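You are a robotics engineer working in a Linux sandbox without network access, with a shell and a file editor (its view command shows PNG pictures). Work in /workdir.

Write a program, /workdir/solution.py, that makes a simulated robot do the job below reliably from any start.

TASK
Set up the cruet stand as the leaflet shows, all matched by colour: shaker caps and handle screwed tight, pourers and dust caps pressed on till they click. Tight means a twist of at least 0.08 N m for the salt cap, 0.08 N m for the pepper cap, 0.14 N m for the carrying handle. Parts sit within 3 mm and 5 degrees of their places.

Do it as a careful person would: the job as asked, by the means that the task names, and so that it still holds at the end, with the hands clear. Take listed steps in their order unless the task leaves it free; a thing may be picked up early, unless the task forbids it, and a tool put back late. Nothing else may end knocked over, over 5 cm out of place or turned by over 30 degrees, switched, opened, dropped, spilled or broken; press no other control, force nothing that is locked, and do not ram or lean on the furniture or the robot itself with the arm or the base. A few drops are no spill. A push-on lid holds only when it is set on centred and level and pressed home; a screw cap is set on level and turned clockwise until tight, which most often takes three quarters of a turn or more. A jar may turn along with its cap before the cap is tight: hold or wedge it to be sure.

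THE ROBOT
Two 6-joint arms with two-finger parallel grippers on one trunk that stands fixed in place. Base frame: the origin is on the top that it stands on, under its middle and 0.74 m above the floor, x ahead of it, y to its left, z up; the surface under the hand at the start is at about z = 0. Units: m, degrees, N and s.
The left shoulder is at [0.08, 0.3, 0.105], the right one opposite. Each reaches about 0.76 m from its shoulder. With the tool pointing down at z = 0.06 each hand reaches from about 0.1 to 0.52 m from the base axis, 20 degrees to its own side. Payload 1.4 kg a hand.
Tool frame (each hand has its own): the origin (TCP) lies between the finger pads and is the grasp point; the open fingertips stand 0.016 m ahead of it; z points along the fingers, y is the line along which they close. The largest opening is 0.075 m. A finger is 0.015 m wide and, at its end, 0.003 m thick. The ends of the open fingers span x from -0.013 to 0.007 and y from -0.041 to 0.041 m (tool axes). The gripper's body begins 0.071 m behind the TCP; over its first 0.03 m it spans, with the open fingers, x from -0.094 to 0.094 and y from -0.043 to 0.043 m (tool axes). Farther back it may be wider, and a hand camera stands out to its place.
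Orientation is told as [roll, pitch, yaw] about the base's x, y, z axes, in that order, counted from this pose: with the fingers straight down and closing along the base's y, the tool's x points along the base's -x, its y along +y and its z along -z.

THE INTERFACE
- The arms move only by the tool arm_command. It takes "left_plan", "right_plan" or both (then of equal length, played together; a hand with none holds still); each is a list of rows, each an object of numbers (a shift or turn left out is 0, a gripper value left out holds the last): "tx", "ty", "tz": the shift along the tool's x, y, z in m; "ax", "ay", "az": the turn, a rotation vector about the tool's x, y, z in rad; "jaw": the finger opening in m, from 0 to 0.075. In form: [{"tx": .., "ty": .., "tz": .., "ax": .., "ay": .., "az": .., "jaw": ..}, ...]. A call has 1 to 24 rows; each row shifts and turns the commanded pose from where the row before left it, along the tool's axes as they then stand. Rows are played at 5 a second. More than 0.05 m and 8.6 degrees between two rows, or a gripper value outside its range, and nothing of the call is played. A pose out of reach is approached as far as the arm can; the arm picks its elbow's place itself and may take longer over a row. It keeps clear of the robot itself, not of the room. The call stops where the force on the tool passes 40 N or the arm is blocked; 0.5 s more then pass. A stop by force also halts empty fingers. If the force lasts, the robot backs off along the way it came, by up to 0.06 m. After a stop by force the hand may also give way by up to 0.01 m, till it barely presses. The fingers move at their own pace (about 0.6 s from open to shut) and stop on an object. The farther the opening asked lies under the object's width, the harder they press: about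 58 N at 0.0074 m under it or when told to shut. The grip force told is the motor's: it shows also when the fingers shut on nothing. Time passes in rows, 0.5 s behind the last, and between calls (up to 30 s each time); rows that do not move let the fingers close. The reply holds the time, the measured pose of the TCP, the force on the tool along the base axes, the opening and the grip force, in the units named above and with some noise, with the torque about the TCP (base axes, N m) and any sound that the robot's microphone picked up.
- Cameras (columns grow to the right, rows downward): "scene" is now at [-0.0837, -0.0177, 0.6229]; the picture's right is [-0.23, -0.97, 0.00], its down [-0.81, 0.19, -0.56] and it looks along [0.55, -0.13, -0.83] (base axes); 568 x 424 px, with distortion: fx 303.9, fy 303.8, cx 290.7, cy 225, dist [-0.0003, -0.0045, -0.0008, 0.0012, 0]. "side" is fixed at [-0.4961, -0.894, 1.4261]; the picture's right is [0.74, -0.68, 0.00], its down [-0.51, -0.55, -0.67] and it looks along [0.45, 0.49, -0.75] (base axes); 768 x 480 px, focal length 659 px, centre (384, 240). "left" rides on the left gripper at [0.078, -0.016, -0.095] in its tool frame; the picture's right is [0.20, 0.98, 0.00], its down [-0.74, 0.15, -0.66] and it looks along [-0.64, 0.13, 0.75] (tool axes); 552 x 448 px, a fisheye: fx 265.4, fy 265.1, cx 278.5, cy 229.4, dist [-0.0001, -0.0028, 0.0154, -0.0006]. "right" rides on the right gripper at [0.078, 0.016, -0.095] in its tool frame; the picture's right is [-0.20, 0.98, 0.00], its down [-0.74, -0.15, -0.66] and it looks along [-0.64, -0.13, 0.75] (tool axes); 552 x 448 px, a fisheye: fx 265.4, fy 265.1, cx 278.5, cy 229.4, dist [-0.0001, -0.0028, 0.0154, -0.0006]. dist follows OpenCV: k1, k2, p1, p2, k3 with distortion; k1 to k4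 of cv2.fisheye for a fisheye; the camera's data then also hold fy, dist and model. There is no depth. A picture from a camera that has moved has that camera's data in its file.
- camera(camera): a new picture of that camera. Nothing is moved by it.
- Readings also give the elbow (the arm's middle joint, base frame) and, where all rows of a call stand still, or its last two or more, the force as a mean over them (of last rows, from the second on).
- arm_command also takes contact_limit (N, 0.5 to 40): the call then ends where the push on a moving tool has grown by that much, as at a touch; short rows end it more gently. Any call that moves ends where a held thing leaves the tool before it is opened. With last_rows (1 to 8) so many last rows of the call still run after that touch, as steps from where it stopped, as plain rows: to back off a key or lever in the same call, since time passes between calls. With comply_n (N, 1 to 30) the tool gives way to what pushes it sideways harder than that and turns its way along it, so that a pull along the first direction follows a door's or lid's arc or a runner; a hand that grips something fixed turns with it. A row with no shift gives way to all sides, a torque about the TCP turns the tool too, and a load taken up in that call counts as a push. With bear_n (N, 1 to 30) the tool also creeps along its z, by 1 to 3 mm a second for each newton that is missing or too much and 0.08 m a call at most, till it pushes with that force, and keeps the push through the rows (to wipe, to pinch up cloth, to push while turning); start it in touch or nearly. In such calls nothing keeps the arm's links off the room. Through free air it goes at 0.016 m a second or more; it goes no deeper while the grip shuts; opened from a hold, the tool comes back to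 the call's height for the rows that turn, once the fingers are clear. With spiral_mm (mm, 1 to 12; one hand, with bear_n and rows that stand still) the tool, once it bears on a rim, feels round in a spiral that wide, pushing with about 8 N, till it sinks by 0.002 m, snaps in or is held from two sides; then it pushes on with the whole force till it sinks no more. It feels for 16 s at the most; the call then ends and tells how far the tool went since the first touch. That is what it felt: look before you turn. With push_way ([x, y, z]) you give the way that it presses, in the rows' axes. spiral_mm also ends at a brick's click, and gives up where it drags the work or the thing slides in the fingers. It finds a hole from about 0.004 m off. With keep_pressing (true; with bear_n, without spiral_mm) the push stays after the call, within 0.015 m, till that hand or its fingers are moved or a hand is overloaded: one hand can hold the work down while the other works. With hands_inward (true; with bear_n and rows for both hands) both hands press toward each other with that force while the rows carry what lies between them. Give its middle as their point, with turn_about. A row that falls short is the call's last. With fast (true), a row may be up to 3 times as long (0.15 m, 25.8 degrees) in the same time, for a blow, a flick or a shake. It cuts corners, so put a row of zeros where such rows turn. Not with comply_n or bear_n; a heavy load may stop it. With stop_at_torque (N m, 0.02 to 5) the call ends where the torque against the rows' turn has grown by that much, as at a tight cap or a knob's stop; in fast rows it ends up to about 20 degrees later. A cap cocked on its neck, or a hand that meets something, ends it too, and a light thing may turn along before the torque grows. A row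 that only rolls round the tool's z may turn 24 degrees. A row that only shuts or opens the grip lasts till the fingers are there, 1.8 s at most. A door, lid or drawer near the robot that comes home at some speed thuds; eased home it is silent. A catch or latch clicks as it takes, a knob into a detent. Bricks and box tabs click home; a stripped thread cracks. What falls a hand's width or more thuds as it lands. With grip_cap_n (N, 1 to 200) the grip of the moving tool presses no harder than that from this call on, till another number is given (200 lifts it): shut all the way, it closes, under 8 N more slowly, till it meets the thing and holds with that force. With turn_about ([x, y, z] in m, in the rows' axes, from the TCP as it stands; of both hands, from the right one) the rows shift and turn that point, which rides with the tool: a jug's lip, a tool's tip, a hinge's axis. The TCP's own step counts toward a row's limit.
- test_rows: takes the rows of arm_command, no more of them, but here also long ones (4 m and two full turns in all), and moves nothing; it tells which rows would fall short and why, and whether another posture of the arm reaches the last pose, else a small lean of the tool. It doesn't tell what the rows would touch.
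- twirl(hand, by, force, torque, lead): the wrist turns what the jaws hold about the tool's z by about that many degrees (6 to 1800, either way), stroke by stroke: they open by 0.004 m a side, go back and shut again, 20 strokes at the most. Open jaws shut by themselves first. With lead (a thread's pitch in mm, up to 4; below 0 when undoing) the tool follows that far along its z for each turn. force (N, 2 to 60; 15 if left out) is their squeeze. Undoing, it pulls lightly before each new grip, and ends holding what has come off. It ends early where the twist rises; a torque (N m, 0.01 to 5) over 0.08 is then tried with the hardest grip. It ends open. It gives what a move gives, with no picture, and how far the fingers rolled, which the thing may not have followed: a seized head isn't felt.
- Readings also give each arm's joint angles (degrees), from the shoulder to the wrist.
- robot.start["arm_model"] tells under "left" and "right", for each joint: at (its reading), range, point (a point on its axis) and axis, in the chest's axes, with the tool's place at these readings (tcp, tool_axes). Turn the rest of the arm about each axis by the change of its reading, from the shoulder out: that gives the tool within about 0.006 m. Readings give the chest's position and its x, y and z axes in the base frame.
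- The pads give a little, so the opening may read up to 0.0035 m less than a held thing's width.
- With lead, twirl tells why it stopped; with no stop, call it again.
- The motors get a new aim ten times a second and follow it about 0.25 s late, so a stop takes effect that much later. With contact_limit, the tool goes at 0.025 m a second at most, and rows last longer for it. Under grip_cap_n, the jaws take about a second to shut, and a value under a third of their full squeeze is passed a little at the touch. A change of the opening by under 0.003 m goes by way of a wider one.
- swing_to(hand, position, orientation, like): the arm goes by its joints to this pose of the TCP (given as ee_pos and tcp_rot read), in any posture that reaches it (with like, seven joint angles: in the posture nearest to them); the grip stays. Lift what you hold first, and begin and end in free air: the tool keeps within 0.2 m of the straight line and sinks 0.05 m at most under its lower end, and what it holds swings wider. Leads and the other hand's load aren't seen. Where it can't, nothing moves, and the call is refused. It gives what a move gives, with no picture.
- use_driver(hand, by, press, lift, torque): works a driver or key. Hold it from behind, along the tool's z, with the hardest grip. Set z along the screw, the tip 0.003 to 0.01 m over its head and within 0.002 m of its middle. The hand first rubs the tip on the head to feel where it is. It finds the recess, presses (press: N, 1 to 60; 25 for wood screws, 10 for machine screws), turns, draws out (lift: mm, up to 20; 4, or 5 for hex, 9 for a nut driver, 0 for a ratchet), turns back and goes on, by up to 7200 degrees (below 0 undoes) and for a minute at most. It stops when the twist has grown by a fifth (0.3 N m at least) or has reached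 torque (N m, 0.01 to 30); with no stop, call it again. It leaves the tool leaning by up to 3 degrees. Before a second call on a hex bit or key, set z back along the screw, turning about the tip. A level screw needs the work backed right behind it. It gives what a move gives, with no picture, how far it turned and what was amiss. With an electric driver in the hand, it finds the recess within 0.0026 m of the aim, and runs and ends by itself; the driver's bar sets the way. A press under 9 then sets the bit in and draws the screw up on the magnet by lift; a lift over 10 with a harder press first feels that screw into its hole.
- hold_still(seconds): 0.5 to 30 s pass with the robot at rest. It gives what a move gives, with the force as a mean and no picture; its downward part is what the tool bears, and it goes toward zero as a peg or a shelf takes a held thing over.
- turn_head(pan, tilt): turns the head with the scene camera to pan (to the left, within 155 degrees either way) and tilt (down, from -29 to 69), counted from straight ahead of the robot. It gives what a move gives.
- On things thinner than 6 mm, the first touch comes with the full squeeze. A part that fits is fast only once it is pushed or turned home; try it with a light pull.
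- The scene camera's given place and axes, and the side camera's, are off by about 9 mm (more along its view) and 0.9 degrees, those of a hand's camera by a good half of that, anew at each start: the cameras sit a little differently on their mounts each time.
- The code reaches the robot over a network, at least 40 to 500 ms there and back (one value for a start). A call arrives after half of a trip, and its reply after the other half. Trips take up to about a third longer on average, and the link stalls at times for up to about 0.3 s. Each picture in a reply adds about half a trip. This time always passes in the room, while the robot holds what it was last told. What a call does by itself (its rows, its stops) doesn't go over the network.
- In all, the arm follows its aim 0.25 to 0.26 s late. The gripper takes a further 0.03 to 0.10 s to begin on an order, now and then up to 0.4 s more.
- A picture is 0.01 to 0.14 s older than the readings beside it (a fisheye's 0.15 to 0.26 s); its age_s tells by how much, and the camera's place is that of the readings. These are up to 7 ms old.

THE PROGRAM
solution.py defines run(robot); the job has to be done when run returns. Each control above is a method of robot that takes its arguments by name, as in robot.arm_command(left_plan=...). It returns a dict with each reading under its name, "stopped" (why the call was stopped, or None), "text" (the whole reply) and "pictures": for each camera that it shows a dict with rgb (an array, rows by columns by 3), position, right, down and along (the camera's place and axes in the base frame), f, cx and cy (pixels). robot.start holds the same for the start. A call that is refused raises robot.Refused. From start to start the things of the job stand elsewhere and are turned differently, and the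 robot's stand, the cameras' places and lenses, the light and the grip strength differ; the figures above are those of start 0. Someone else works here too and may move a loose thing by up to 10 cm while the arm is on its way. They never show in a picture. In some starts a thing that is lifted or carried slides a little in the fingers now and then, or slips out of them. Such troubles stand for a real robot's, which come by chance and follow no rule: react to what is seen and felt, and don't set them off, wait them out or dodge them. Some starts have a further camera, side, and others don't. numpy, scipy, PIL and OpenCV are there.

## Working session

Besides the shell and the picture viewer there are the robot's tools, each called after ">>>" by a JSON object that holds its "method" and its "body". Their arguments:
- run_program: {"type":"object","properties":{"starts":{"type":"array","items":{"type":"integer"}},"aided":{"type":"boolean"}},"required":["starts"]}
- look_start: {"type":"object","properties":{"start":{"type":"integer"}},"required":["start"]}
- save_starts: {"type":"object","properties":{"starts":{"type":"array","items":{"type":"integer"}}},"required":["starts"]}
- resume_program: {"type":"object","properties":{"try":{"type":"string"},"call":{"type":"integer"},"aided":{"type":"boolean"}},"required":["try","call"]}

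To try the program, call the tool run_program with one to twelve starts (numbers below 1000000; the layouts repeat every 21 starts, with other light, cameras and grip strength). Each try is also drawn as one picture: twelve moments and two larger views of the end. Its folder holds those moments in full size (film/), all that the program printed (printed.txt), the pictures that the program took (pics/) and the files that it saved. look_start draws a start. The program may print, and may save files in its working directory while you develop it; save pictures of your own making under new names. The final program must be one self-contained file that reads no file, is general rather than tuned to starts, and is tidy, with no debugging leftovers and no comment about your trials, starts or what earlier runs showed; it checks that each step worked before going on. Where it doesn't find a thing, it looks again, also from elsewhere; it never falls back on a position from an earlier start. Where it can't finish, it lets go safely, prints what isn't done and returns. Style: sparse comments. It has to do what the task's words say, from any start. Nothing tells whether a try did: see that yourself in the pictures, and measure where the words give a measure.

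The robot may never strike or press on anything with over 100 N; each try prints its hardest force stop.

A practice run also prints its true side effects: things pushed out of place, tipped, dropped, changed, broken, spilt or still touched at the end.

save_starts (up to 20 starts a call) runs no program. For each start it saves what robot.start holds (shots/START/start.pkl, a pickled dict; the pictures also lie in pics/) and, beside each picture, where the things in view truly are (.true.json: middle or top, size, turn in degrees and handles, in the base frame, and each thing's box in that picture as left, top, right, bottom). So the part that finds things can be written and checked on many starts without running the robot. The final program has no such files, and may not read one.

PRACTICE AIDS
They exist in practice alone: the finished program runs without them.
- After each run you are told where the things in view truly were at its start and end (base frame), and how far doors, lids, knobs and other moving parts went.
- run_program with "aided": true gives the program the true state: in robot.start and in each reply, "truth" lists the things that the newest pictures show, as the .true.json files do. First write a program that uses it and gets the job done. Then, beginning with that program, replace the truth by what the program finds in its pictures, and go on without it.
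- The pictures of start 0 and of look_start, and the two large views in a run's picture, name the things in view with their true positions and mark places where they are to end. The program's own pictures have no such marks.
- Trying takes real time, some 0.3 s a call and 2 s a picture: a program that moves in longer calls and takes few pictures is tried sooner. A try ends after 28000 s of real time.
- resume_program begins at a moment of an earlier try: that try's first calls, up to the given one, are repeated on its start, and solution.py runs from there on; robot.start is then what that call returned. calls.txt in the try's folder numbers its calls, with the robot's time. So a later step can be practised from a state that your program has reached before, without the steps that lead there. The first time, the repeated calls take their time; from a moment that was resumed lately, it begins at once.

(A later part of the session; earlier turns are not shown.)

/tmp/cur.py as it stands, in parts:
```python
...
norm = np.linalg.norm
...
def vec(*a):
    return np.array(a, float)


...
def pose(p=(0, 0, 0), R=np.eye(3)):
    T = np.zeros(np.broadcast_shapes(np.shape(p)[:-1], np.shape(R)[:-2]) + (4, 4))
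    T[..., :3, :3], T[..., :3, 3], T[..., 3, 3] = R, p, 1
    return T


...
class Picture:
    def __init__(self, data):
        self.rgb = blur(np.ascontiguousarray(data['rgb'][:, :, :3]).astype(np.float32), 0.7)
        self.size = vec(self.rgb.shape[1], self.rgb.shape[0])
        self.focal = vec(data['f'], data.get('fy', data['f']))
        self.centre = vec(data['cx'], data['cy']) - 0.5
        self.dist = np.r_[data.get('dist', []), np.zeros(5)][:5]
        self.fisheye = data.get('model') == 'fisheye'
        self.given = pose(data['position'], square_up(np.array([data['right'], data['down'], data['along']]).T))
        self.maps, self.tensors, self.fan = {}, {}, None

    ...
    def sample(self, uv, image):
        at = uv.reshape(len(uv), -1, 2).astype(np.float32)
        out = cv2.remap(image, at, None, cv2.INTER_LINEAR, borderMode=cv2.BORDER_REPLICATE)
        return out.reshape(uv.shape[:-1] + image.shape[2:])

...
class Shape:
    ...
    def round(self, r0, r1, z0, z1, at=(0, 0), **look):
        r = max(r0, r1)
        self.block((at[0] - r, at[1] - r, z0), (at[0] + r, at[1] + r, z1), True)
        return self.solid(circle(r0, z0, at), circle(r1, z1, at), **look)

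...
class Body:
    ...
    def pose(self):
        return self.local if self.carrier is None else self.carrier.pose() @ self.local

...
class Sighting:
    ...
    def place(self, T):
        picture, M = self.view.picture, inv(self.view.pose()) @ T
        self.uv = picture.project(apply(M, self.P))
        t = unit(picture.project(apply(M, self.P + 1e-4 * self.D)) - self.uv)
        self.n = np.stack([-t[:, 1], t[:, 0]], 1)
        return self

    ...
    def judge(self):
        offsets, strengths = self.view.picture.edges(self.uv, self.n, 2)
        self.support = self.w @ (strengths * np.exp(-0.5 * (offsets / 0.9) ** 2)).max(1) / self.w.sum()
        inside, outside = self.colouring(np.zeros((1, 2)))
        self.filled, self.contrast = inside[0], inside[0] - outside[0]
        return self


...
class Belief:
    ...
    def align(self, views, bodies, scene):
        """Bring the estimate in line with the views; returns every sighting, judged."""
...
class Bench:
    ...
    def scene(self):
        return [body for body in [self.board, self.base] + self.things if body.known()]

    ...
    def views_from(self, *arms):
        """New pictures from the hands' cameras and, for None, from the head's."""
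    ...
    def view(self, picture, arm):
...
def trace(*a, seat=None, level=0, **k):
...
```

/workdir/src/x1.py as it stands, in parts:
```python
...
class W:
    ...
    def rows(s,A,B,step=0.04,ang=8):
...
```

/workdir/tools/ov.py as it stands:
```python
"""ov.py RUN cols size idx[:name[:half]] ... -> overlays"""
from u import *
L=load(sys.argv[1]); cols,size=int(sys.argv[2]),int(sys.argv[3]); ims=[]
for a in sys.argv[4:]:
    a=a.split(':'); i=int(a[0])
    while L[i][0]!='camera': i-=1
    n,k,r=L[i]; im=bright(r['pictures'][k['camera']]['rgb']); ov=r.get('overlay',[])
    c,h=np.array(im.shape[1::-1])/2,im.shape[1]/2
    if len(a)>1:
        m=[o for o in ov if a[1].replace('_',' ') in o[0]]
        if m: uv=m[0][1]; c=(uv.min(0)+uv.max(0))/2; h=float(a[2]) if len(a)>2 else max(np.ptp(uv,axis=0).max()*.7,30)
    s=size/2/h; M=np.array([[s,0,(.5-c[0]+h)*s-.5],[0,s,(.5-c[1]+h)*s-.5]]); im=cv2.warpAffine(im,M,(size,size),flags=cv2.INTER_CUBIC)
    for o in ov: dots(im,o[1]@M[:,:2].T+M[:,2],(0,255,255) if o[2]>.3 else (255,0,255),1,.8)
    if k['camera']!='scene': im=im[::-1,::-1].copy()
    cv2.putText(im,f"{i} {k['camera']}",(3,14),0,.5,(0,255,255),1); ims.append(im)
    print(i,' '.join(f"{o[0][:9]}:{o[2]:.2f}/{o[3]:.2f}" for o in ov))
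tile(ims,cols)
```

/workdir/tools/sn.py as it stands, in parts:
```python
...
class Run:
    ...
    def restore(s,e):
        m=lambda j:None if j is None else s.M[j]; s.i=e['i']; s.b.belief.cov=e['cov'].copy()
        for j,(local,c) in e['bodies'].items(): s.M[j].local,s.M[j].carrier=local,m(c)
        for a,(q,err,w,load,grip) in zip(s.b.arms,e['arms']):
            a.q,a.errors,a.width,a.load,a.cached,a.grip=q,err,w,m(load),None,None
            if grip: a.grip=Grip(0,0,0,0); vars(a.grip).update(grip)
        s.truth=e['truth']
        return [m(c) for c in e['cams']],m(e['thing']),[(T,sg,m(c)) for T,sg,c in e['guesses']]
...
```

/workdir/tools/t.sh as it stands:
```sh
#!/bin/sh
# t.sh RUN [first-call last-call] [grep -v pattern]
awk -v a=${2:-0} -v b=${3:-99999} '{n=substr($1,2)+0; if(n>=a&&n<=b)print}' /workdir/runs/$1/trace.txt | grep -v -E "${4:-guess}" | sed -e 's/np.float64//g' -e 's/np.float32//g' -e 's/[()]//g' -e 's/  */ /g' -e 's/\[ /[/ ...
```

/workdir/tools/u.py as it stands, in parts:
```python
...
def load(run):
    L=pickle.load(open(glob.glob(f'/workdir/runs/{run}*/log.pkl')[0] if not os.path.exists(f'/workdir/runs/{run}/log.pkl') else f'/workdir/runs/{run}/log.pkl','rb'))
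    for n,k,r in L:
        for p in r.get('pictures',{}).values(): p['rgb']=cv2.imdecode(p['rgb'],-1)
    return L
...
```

View /workdir/out/m.png

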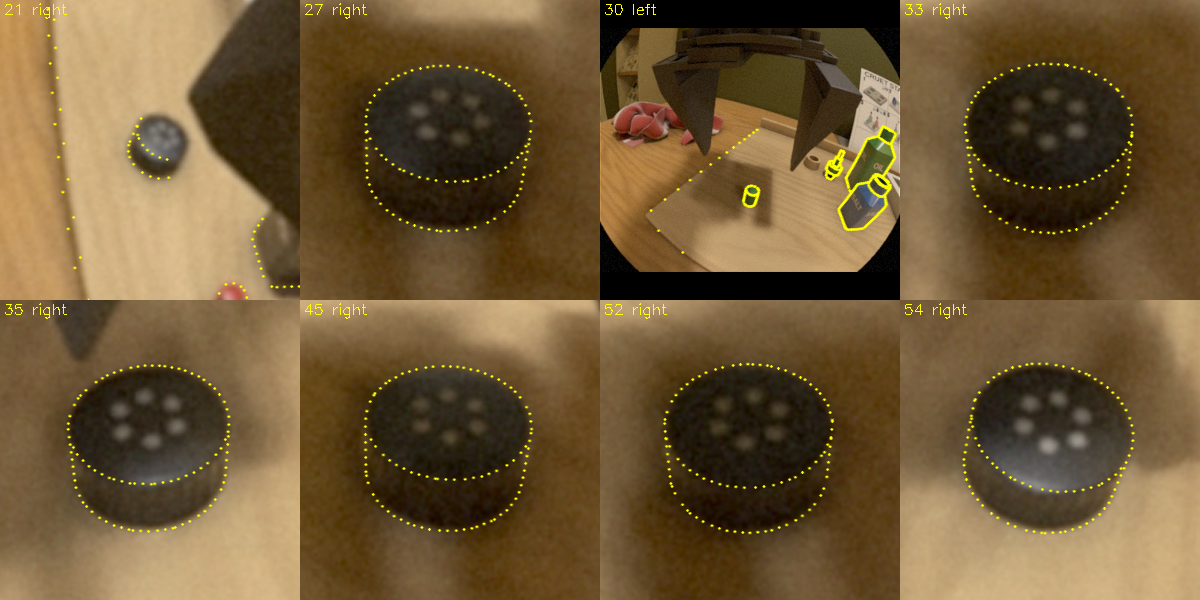

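```bash
cd /workdir; python3 - <<'E'
import re,glob,numpy as np
for f in sorted(glob.glob('runs/021_*/trace.txt')):
    cur='';out=[];rm=[];em=0;tries={}
    for l in open(f):
        m=re.match(r'\[(\d+) (\d+)s\] +(.*)',l)
        if not m: continue
        i,t,s=int(m[1]),int(m[2]),m[3]
        if s.startswith('=='): cur=s[3:].strip()
        if s.startswith('hold changed'):
            v=[float(x) for x in re.findall(r'-?[\d.]+',s)]
            if np.linalg.norm(v[:3])>5.5 or v[3]>6: out.append(f'{i}:{cur}:{v}')
        if s.startswith('down'): tries[cur]=tries.get(cur,0)+1
        if s.startswith('POOR'): out.append(f'{i}:{cur}:{s.strip()}')
        if s.startswith('pick'): tries['pick '+cur]=tries.get('pick '+cur,0)+1
    print(f[9:17],{k:v for k,v in tries.items() if v>1},*out,sep='\n    ')
E
```

```text
start105
    {'vinegar cruet': 2}
    85:pepper shaker:[3.5, 0.5, -4.4, 0.5]
    542:oil pourer:POOR VIEW 0 0.38
    545:oil pourer:POOR VIEW 0 0.40
    547:oil pourer:POOR VIEW 0 0.38
    549:oil pourer:POOR VIEW 0 0.37
    551:oil pourer:POOR VIEW 0 0.41
    554:oil pourer:POOR VIEW 0 0.38
    752:carrying handle:POOR VIEW 0 0.41
start106
    {'vinegar dust cap': 2}
    720:carrying handle:POOR VIEW 0 0.41
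start107
    {}
    707:carrying handle:POOR VIEW 0 0.39
    709:carrying handle:POOR VIEW 0 0.42
start112
    {}
    517:oil pourer:POOR VIEW 0 0.41
    687:carrying handle:POOR VIEW 0 0.41
start115
    {}
    467:vinegar cruet:[4.0, 0.1, 5.4, 1.3]
    474:vinegar cruet:[-0.6, -0.2, 6.8, 1.5]
start117
    {}
    386:oil cruet:[7.8, -0.2, 20.2, 1.8]
start119
    {}
start120
    {}
    327:pepper cap:[1.0, 0.1, 7.2, 0.8]
    538:oil pourer:POOR VIEW 0 0.41
    736:carrying handle:POOR VIEW 0 0.40
start122
    {'pick pepper cap': 3}
    257:pepper cap:POOR VIEW 0 0.00
    279:pepper cap:POOR VIEW 0 0.00
    545:oil pourer:POOR VIEW 0 0.39
start123
    {}
start124
    {'pick pepper shaker': 2, 'pick carrying handle': 2}
start125
    {'vinegar dust cap': 2}
    602:vinegar pourer:POOR VIEW 0 0.39
    740:carrying handle:POOR VIEW 0 0.40
    746:carrying handle:POOR VIEW 0 0.40
    752:carrying handle:[18.7, -0.1, 16.5, 2.4]
    763:carrying handle:[-22.9, 0.1, -18.9, 1.0]
```

```bash
cd /workdir/tools; python3 ov.py 021_start105 3 440 538 542 544 548 551 752; cp ../out/m.png ../out/m1.png; ./t.sh 021_start125 735 775 "xxx" | cut -c1-150; python3 ov.py 021_start125 3 440 740 746 751 752 762 763; cat /tmp/s1.txt /tmp/s2.txt
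```

```text
537 board:0.37/0.00 base:0.59/0.99 salt shak:0.56/0.36 salt cap:0.67/0.62 oil cruet:0.61/0.92 vinegar c:0.63/0.67 vinegar d:0.76/0.65 carrying :0.54/0.60
542 board:0.78/0.00 base:0.78/0.97 salt shak:0.89/0.97 pepper sh:0.81/1.00 salt cap:0.82/0.46 pepper ca:0.72/1.00 oil cruet:0.73/0.99 vinegar c:0.69/0.99 oil poure:0.62/0.67 vinegar p:0.60/0.75 oil dust :0.86/1.00 vinegar d:0.86/1.00 carrying :0.55/0.54
542 board:0.78/0.00 base:0.78/0.97 salt shak:0.89/0.97 pepper sh:0.81/1.00 salt cap:0.82/0.46 pepper ca:0.72/1.00 oil cruet:0.73/0.99 vinegar c:0.69/0.99 oil poure:0.62/0.67 vinegar p:0.60/0.75 oil dust :0.86/1.00 vinegar d:0.86/1.00 carrying :0.55/0.54
547 oil poure:0.40/0.95
551 oil poure:0.43/0.94
752 board:0.84/0.00 base:0.78/0.96 salt shak:0.91/0.96 pepper sh:0.78/1.00 salt cap:0.80/0.44 pepper ca:0.75/1.00 oil cruet:0.77/1.00 vinegar c:0.66/0.95 oil poure:0.68/1.00 vinegar p:0.67/1.00 oil dust :0.83/1.00 vinegar d:0.76/1.00 carrying :0.56/0.52
[735 1394s] guess vinegar dust cap 0.57 
[735 1394s] guess vinegar dust cap 0.57 
[735 1394s] sees vinegar dust cap [0.66, 0.99, 1.0, 0.51, 1.0, 1.0] 
[735 1394s] released | est [-0 0.2 0.1] t0.1 y1.6 true [0 0 -0] t0 y-173
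[735 1394s] DONE | est [-0 0.2 0.1] t0.1 y1.6 true [0 0 -0] t0 y-173
[735 1394s] == carrying handle 
[735 1394s] pick right 50 176.0 
[740 1409s] guess carrying handle 0.43 
[740 1409s] POOR VIEW 0 0.40 
[740 1409s] sees carrying handle [0.42, 0.57, 0.5, 0.56, 0.44, 0.22] 
[744 1416s] guess carrying handle 0.51 
[744 1416s] sees carrying handle [0.54, 0.64, 0.78] 
[746 1420s] guess carrying handle 0.41 
[746 1420s] POOR VIEW 0 0.40 
[746 1420s] sees carrying handle [0.43, 0.55, 0.74] 
[746 1420s] reach miss [-0.4 -1.1 0.4] 
[747 1424s] width 7.2 6.0 
[749 1426s] guess carrying handle 0.58 
[749 1426s] guess carrying handle 0.54 
[749 1426s] guess carrying handle 0.52 
[749 1426s] guess carrying handle 0.47 
[749 1426s] sees carrying handle [0.6, 0.68, 0.63] 
[749 1426s] hold changed [2.3 0.4 -1.5] 1.9 
[752 1436s] guess carrying handle 0.55 
[752 1436s] guess carrying handle 0.55 
[752 1436s] guess carrying handle 0.54 
[752 1436s] guess carrying handle 0.59 
[752 1436s] sees carrying handle [0.62, 0.73, 0.62] 
[752 1436s] hold changed [18.7 -0.1 16.5] 2.4 
[754 1436s] guess base 0.70 
[754 1436s] sees base [0.74, 0.74, 0.63] 
[759 1451s] guess carrying handle 0.41 
[759 1451s] guess carrying handle 0.43 
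[759 1451s] guess carrying handle 0.41 
[759 1451s] guess carrying handle 0.43 
[759 1451s] guess carrying handle 0.41 
[759 1451s] guess carrying handle 0.43 
[759 1451s] guess carrying handle 0.44 
[759 1451s] sees carrying handle [0.56, 0.71, 0.61, 0.29, 0.36, 0.94] 
[759 1451s] hold changed [0.1 -0.2 0.9] 1.0 
[763 1460s] guess carrying handle 0.42 
[763 1460s] guess carrying handle 0.43 
[763 1460s] guess carrying handle 0.42 
[763 1460s] guess carrying handle 0.44 
[763 1460s] guess carrying handle 0.44 
[763 1460s] guess carrying handle 0.45 
[763 1460s] guess carrying handle 0.50 
[763 1460s] sees carrying handle [0.57, 0.68, 0.63, 0.5, 0.62, 0.84] 
[763 1460s] hold changed [-22.9 0.1 -18.9] 1.0 
[763 1460s] entry miss [-1 -3.3] tilt 4.6 yaw 0.6 h 41.4 | est [0.5 -2.2 53.4] t0.8 y38.1 true [0 -3 52] t1 y132
[773 1482s] guess carrying handle 0.50 
[773 1482s] guess carrying handle 0.48 
[773 1482s] guess carrying handle 0.49 
[773 1482s] guess carrying handle 0.44 
[773 1482s] guess carrying handle 0.47 
[773 1482s] guess carrying handle 0.42 
[773 1482s] guess carrying handle 0.43 
[773 1482s] sees carrying handle [0.57, 0.69, 0.62, 0.47, 0.61, 0.86] 
[773 1482s] hold changed [-0.4 -0.1 -0.9] 0.1 
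[773 1482s] entry miss [1.1 1.7] tilt 0.3 yaw 0.5 h 9.1 | est [0.4 0.4 21] t1.4 y38.0 true [0 0 19] t2 y131
740 board:0.83/0.00 base:0.78/0.99 salt shak:0.77/0.99 pepper sh:0.86/1.00 salt cap:0.71/0.59 pepper ca:0.68/0.97 oil cruet:0.64/0.92 vinegar c:0.56/0.99 oil poure:0.66/1.00 vinegar p:0.67/1.00 oil dust :0.53/1.00 vinegar d:0.70/1.00 carrying :0.56/0.44
746 board:0.02/0.00 carrying :0.43/0.55
749 board:0.69/0.00 carrying :0.60/0.68
752 board:0.65/0.00 oil cruet:0.64/0.88 vinegar c:0.56/0.76 oil poure:0.59/0.99 vinegar p:0.55/1.00 oil dust :0.74/1.00 vinegar d:0.60/0.97 carrying :0.62/0.73
762 oil cruet:0.57/0.89 vinegar c:0.48/0.72 oil poure:0.56/0.99 vinegar p:0.56/0.99 oil dust :0.73/0.99 vinegar d:0.67/0.98 carrying :0.57/0.68
763 board:0.56/0.00 base:0.60/0.28 salt shak:0.53/0.42 pepper sh:0.54/0.51 salt cap:0.72/0.80 pepper ca:0.54/0.55 oil cruet:0.63/0.63 vinegar c:0.42/0.72 oil poure:0.45/1.00 vinegar p:0.27/0.99 oil dust :0.49/0.93 vinegar d:0.44/0.96 carrying :0.50/0.62
```

View /workdir/out/m1.png

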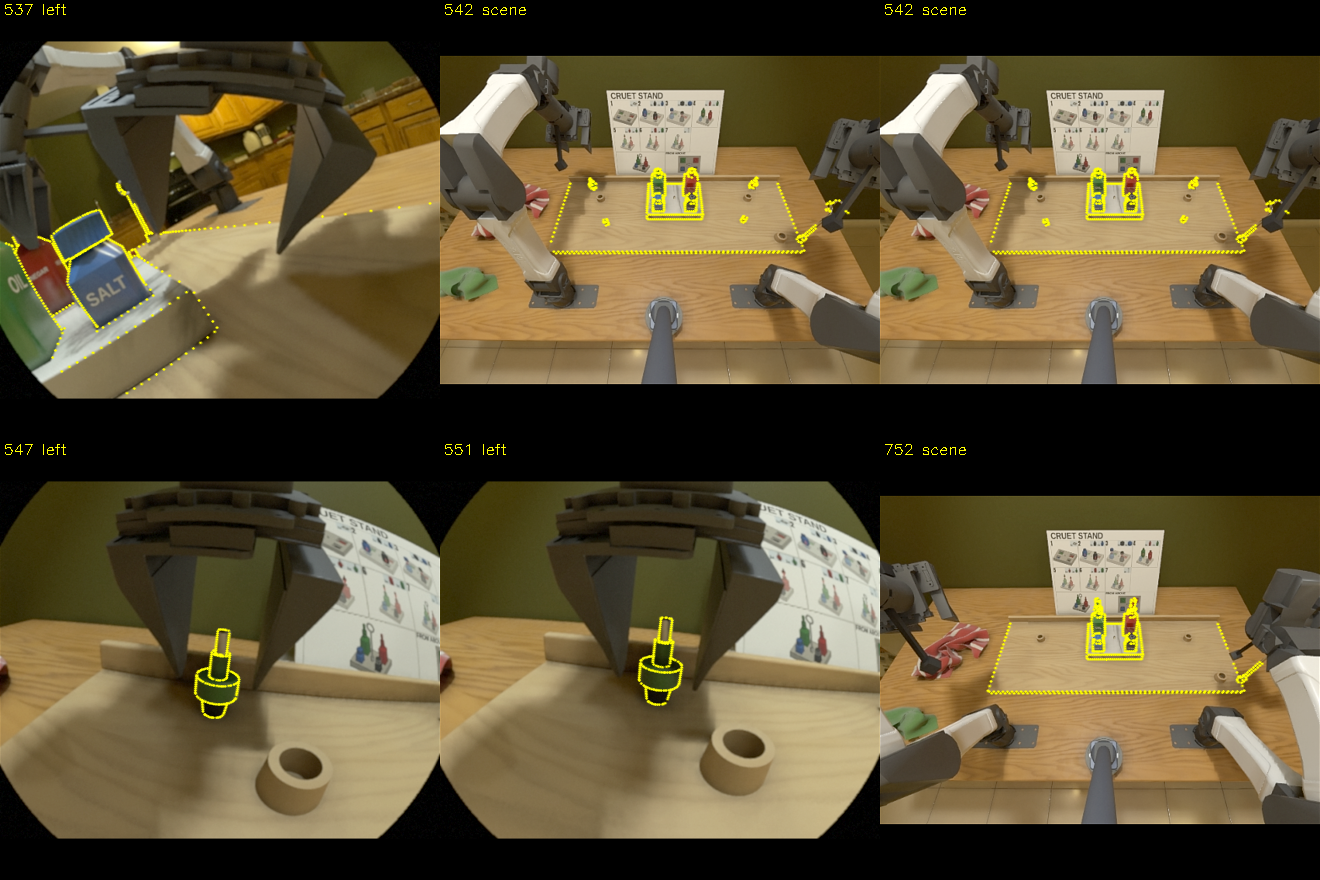

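View /workdir/out/m.png

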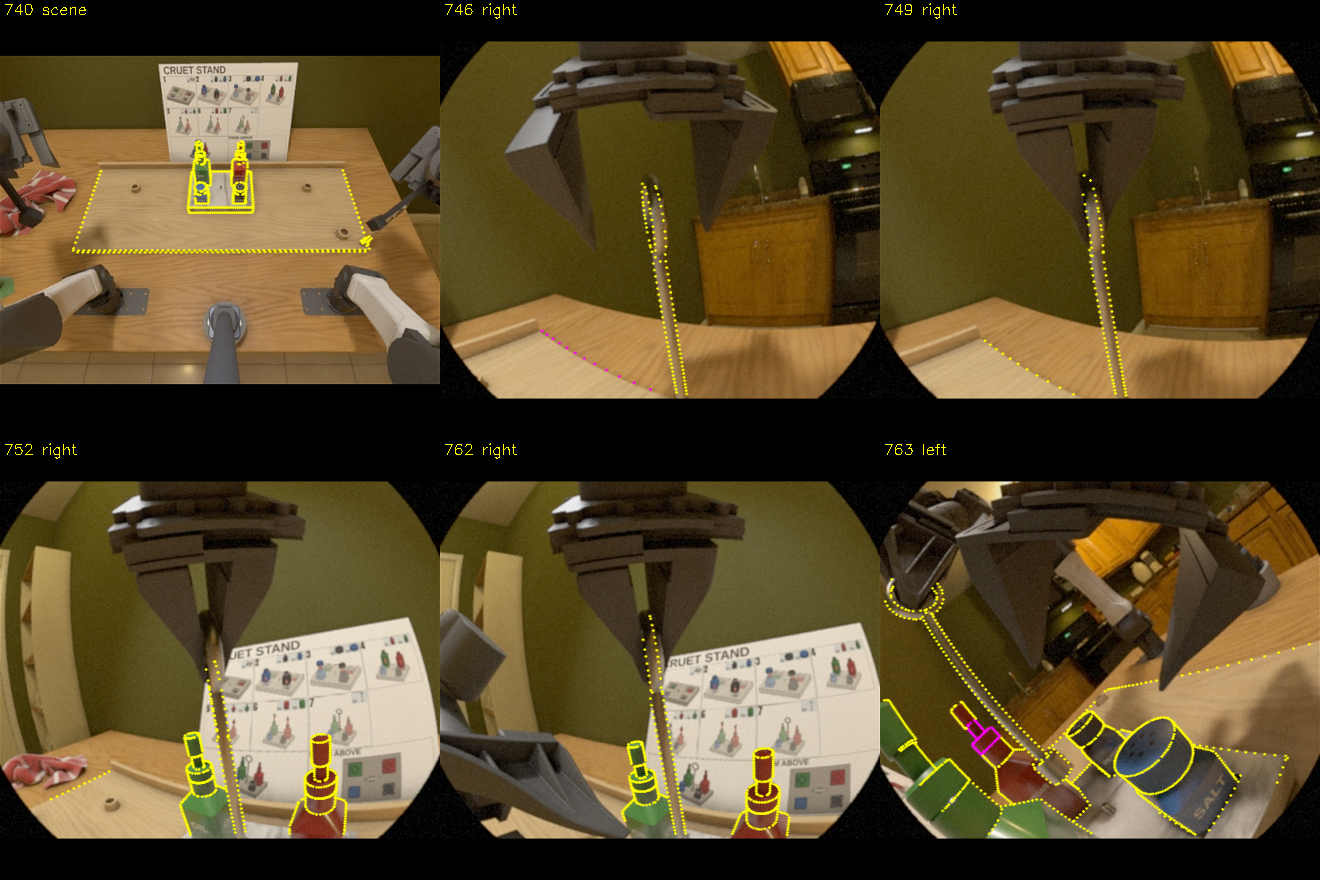

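```bash
cd /workdir; sleep 500; cat /tmp/s1.txt /tmp/s2.txt; ps aux | grep snap.py | head -3
```

```text
pepper cap: the pepper cap is not seen where it should be
pepper cap: the pepper cap is not seen where it should be
021_start122 223 1043 1044
salt shaker: the salt shaker cannot be grasped where it lies
021_start125 224 1078 1079
carrying handle: the carrying handle is not well between the fingers
021_start117 231 1066 1067
salt cap: the left arm was stopped on its way
021_start106 245 1065 1066
carrying handle: the carrying handle is not well between the fingers
carrying handle: the carrying handle is not well between the fingers
021_start123 238 1099 1100
021_start107 206 1017 1018
agent    22425  0.0  0.0   4320  2656 ?        S    13:39   0:00 grep snap.py
```

```bash
cd /workdir/tools; cat > h4.py <<'E'
"""support of the target under variants of the edge normalisation: true pose against wrong ones"""
from sn import *
import sys
VAR={'cur':lambda b:np.sqrt(b/100+0.25),'a':lambda b:(b/100+0.1)**0.6,'b':lambda b:(b/100+0.05)**0.7,'c':lambda b:(b/100+0.1)**0.8}
mode=['cur']
def gradient(self, uv, n, reach):
    s = np.arange(-2 * reach - 1, 2 * reach + 2) / 2
    line = uv[:, None] + n[:, None] * s[None, :, None]
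    along = np.stack([n[:, 1], -n[:, 0]], -1)[:, None]
    c = sum(self.sample(line + k * along, self.rgb) for k in (-1, 0, 1)) / 3
    g = (c[:, 2:] - c[:, :-2]) / VAR[mode[0]](c[:, 1:-1].mean(-1, keepdims=True))
    return s[1:-1], np.sqrt(np.mean(g * g, -1))
Picture.gradient=gradient; rng=np.random.default_rng(0); rows=[]
for run in sys.argv[2:]:
    R=Run(run)
    for k,e in enumerate(R.S):
        cams,thing,guesses=R.restore(e)
        if thing is None or thing is R.b.base or k%2 and not any(w in thing.name for w in ('pepper','oil pourer')): continue
        views=R.b.views_from(*cams); mode[0]='b'; S=R.b.belief.align(views,R.b.scene(),R.b.scene())
        for s in S:
            if s.body is thing and s.view.camera is not R.b.head and s.share>0.4:
                T=thing.pose(); r=dict(run=run,i=e['i'],name=thing.name,filled=s.filled,contrast=s.contrast,who=e['who'][1])
                for m in VAR:
                    mode[0]=m; a=s.place(T).judge().support; uv=s.uv; nul=[]
                    for ang in (0.5,2,3.6,5.2):
                        s.uv=uv+9*vec(np.cos(ang),np.sin(ang)); nul.append(s.judge().support)
                    r[m]=(a,np.mean(nul))
                rows.append(r)
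pickle.dump(rows,open(sys.argv[1],'wb'))
E
sleep 240; cat /tmp/s1.txt /tmp/s2.txt | grep start
```

```text
021_start122 223 1043 1044
021_start125 224 1078 1079
021_start117 231 1066 1067
021_start124 235 1089 1090
021_start106 245 1065 1066
021_start123 238 1099 1100
021_start107 206 1017 1018
021_start115 239 1032 1033
```

```bash
cd /workdir/tools; sleep 100; (python3 h4.py /tmp/h4a.pkl 021_start{122,125,117,124} 020_start{88,99} & python3 h4.py /tmp/h4b.pkl 021_start{105,106,123,107} 020_start{100,92}; wait); cat > h5.py <<'E'
from u import *
A=sum([pickle.load(open(f'/tmp/h4{k}.pkl','rb')) for k in 'ab'],[])
for name in sorted({r['name'] for r in A}):
    B=[r for r in A if r['name']==name and r['filled']>0.25]
    print('%-17s'%name,len(B),' | '.join('%s %s n%s'%(m,np.percentile([r[m][0] for r in B],[0,5,50]),np.percentile([r[m][1] for r in B],[50,95])) for m in ('cur','a','b','c')))
print([(r['run'][9:],r['i'],r['name'][:10],round(r['cur'][0],2),round(r['b'][0],2),round(r['filled'],2),round(r['contrast'],2)) for r in sorted(A,key=lambda r:r['cur'][0])[:25]])
E
python3 h5.py | sed 's/np.float64//g; s/np.float32//g; s/[()]//g'
```

```text
Traceback (most recent call last):
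  File "/workdir/tools/h4.py", line 15, in <module>
    R=Run(run)
  File "/workdir/tools/sn.py", line 8, in __init__
    s.L=L=pickle.load(open(f'/workdir/runs/{run}/log.pkl','rb')); s.S=pickle.load(open(f'/tmp/snap/{run}.pkl','rb')); s.name=run
                                                                                  ~~~~^^^^^^^^^^^^^^^^^^^^^^^^^^^^^
FileNotFoundError: [Errno 2] No such file or directory: '/tmp/snap/021_start105.pkl'
Traceback (most recent call last):
  File "/workdir/tools/h5.py", line 2, in <module>
    A=sum([pickle.load(open(f'/tmp/h4{k}.pkl','rb')) for k in 'ab'],[])
                       ~~~~^^^^^^^^^^^^^^^^^^^^^^^^
FileNotFoundError: [Errno 2] No such file or directory: '/tmp/h4b.pkl'
```

```bash
cd /workdir/tools; ls /tmp/snap; (python3 h4.py /tmp/h4b.pkl 021_start{105,106,123} & python3 h4.py /tmp/h4c.pkl 021_start{107,115,120}; wait); sed -i "s/for k in 'ab'/for k in 'abc'/" h5.py; python3 h5.py | sed 's/np.float64//g; s/np.float32//g; s/[()]//g'
```

```text
020_start100.pkl
020_start101.pkl
020_start88.pkl
020_start89.pkl
020_start92.pkl
020_start93.pkl
020_start95.pkl
020_start97.pkl
020_start98.pkl
020_start99.pkl
021_start105.pkl
021_start106.pkl
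021_start107.pkl
021_start115.pkl
021_start117.pkl
021_start120.pkl
021_start122.pkl
021_start123.pkl
021_start124.pkl
021_start125.pkl
carrying handle   394 cur [0.27 0.37 0.56] n[0.25 0.31] | a [0.28 0.39 0.57] n[0.27 0.33] | b [0.28 0.4  0.58] n[0.28 0.35] | c [0.28 0.4  0.57] n[0.28 0.35]
oil cruet         110 cur [0.29 0.46 0.62] n[0.15 0.33] | a [0.33 0.49 0.65] n[0.17 0.35] | b [0.36 0.5  0.67] n[0.19 0.36] | c [0.36 0.5  0.66] n[0.19 0.36]
oil dust cap      79 cur [0.01 0.46 0.69] n[0.13 0.24] | a [0.02 0.45 0.69] n[0.16 0.26] | b [0.03 0.46 0.67] n[0.18 0.29] | c [0.03 0.44 0.66] n[0.17 0.29]
oil pourer        200 cur [0.36 0.42 0.62] n[0.14 0.21] | a [0.42 0.48 0.65] n[0.18 0.24] | b [0.44 0.52 0.66] n[0.2  0.26] | c [0.45 0.52 0.65] n[0.2  0.26]
pepper cap        420 cur [0.14 0.48 0.63] n[0.14 0.22] | a [0.17 0.51 0.64] n[0.17 0.25] | b [0.17 0.48 0.63] n[0.2  0.29] | c [0.17 0.47 0.63] n[0.2  0.28]
pepper shaker     178 cur [0.32 0.41 0.52] n[0.15 0.25] | a [0.36 0.43 0.56] n[0.19 0.27] | b [0.39 0.45 0.58] n[0.22 0.29] | c [0.39 0.44 0.57] n[0.22 0.28]
salt cap          208 cur [0.43 0.48 0.64] n[0.13 0.2 ] | a [0.4  0.51 0.66] n[0.15 0.23] | b [0.37 0.51 0.66] n[0.17 0.25] | c [0.36 0.5  0.66] n[0.17 0.25]
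salt shaker       91 cur [0.33 0.43 0.56] n[0.17 0.26] | a [0.36 0.47 0.6 ] n[0.2  0.28] | b [0.37 0.49 0.61] n[0.22 0.3 ] | c [0.37 0.49 0.61] n[0.22 0.3 ]
vinegar cruet     84 cur [0.29 0.5  0.62] n[0.13 0.25] | a [0.32 0.52 0.65] n[0.15 0.27] | b [0.34 0.53 0.66] n[0.17 0.29] | c [0.33 0.53 0.66] n[0.17 0.28]
vinegar dust cap  80 cur [0.26 0.51 0.7 ] n[0.14 0.27] | a [0.3  0.54 0.71] n[0.16 0.29] | b [0.33 0.53 0.7 ] n[0.18 0.3 ] | c [0.33 0.52 0.7 ] n[0.18 0.3 ]
vinegar pourer    100 cur [0.41 0.47 0.61] n[0.15 0.2 ] | a [0.45 0.51 0.63] n[0.17 0.23] | b [0.48 0.53 0.64] n[0.19 0.25] | c [0.48 0.53 0.63] n[0.19 0.25]
['123', 611, 'oil dust c', 0.01, 0.03, 0.98, -0.02, '124', 65, 'pepper sha', 0.04, 0.06, 0.08, -0.0, '125', 711, 'vinegar du', 0.11, 0.18, 0.02, 0.01, '106', 689, 'vinegar du', 0.14, 0.17, 0.0, -0.18, '120', 325, 'pepper cap', 0.14, 0.17, 0.68, 0.13, '106', 676, 'vinegar du', 0.18, 0.23, 0.21, 0.18, '122', 256, 'pepper cap', 0.19, 0.32, 0.79, 0.04, '122', 272, 'pepper cap', 0.21, 0.33, 0.9, 0.17, '122', 278, 'pepper cap', 0.24, 0.34, 0.75, -0.0, '120', 325, 'pepper cap', 0.24, 0.27, 0.82, 0.29, '125', 723, 'vinegar du', 0.26, 0.33, 0.6, 0.57, '125', 761, 'carrying h', 0.27, 0.3, 0.34, 0.19, '125', 810, 'carrying h', 0.28, 0.28, 0.5, 0.31, '120', 734, 'carrying h', 0.29, 0.36, 0.49, 0.37, '88', 450, 'oil cruet', 0.29, 0.36, 0.53, 0.39, '115', 472, 'vinegar cr', 0.29, 0.34, 0.89, 0.56, '99', 854, 'carrying h', 0.29, 0.34, 0.33, 0.13, '105', 796, 'carrying h', 0.3, 0.32, 0.45, 0.35, '99', 682, 'oil dust c', 0.3, 0.39, 0.92, -0.02, '99', 960, 'carrying h', 0.31, 0.33, 0.36, 0.18, '99', 930, 'carrying h', 0.31, 0.35, 0.34, 0.16, '120', 100, 'pepper sha', 0.32, 0.39, 0.73, -0.05, '99', 973, 'carrying h', 0.32, 0.35, 0.33, 0.15, '120', 93, 'pepper sha', 0.32, 0.4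, 0.73, -0.11, '99', 984, 'carrying h', 0.32, 0.36, 0.31, 0.12]
```

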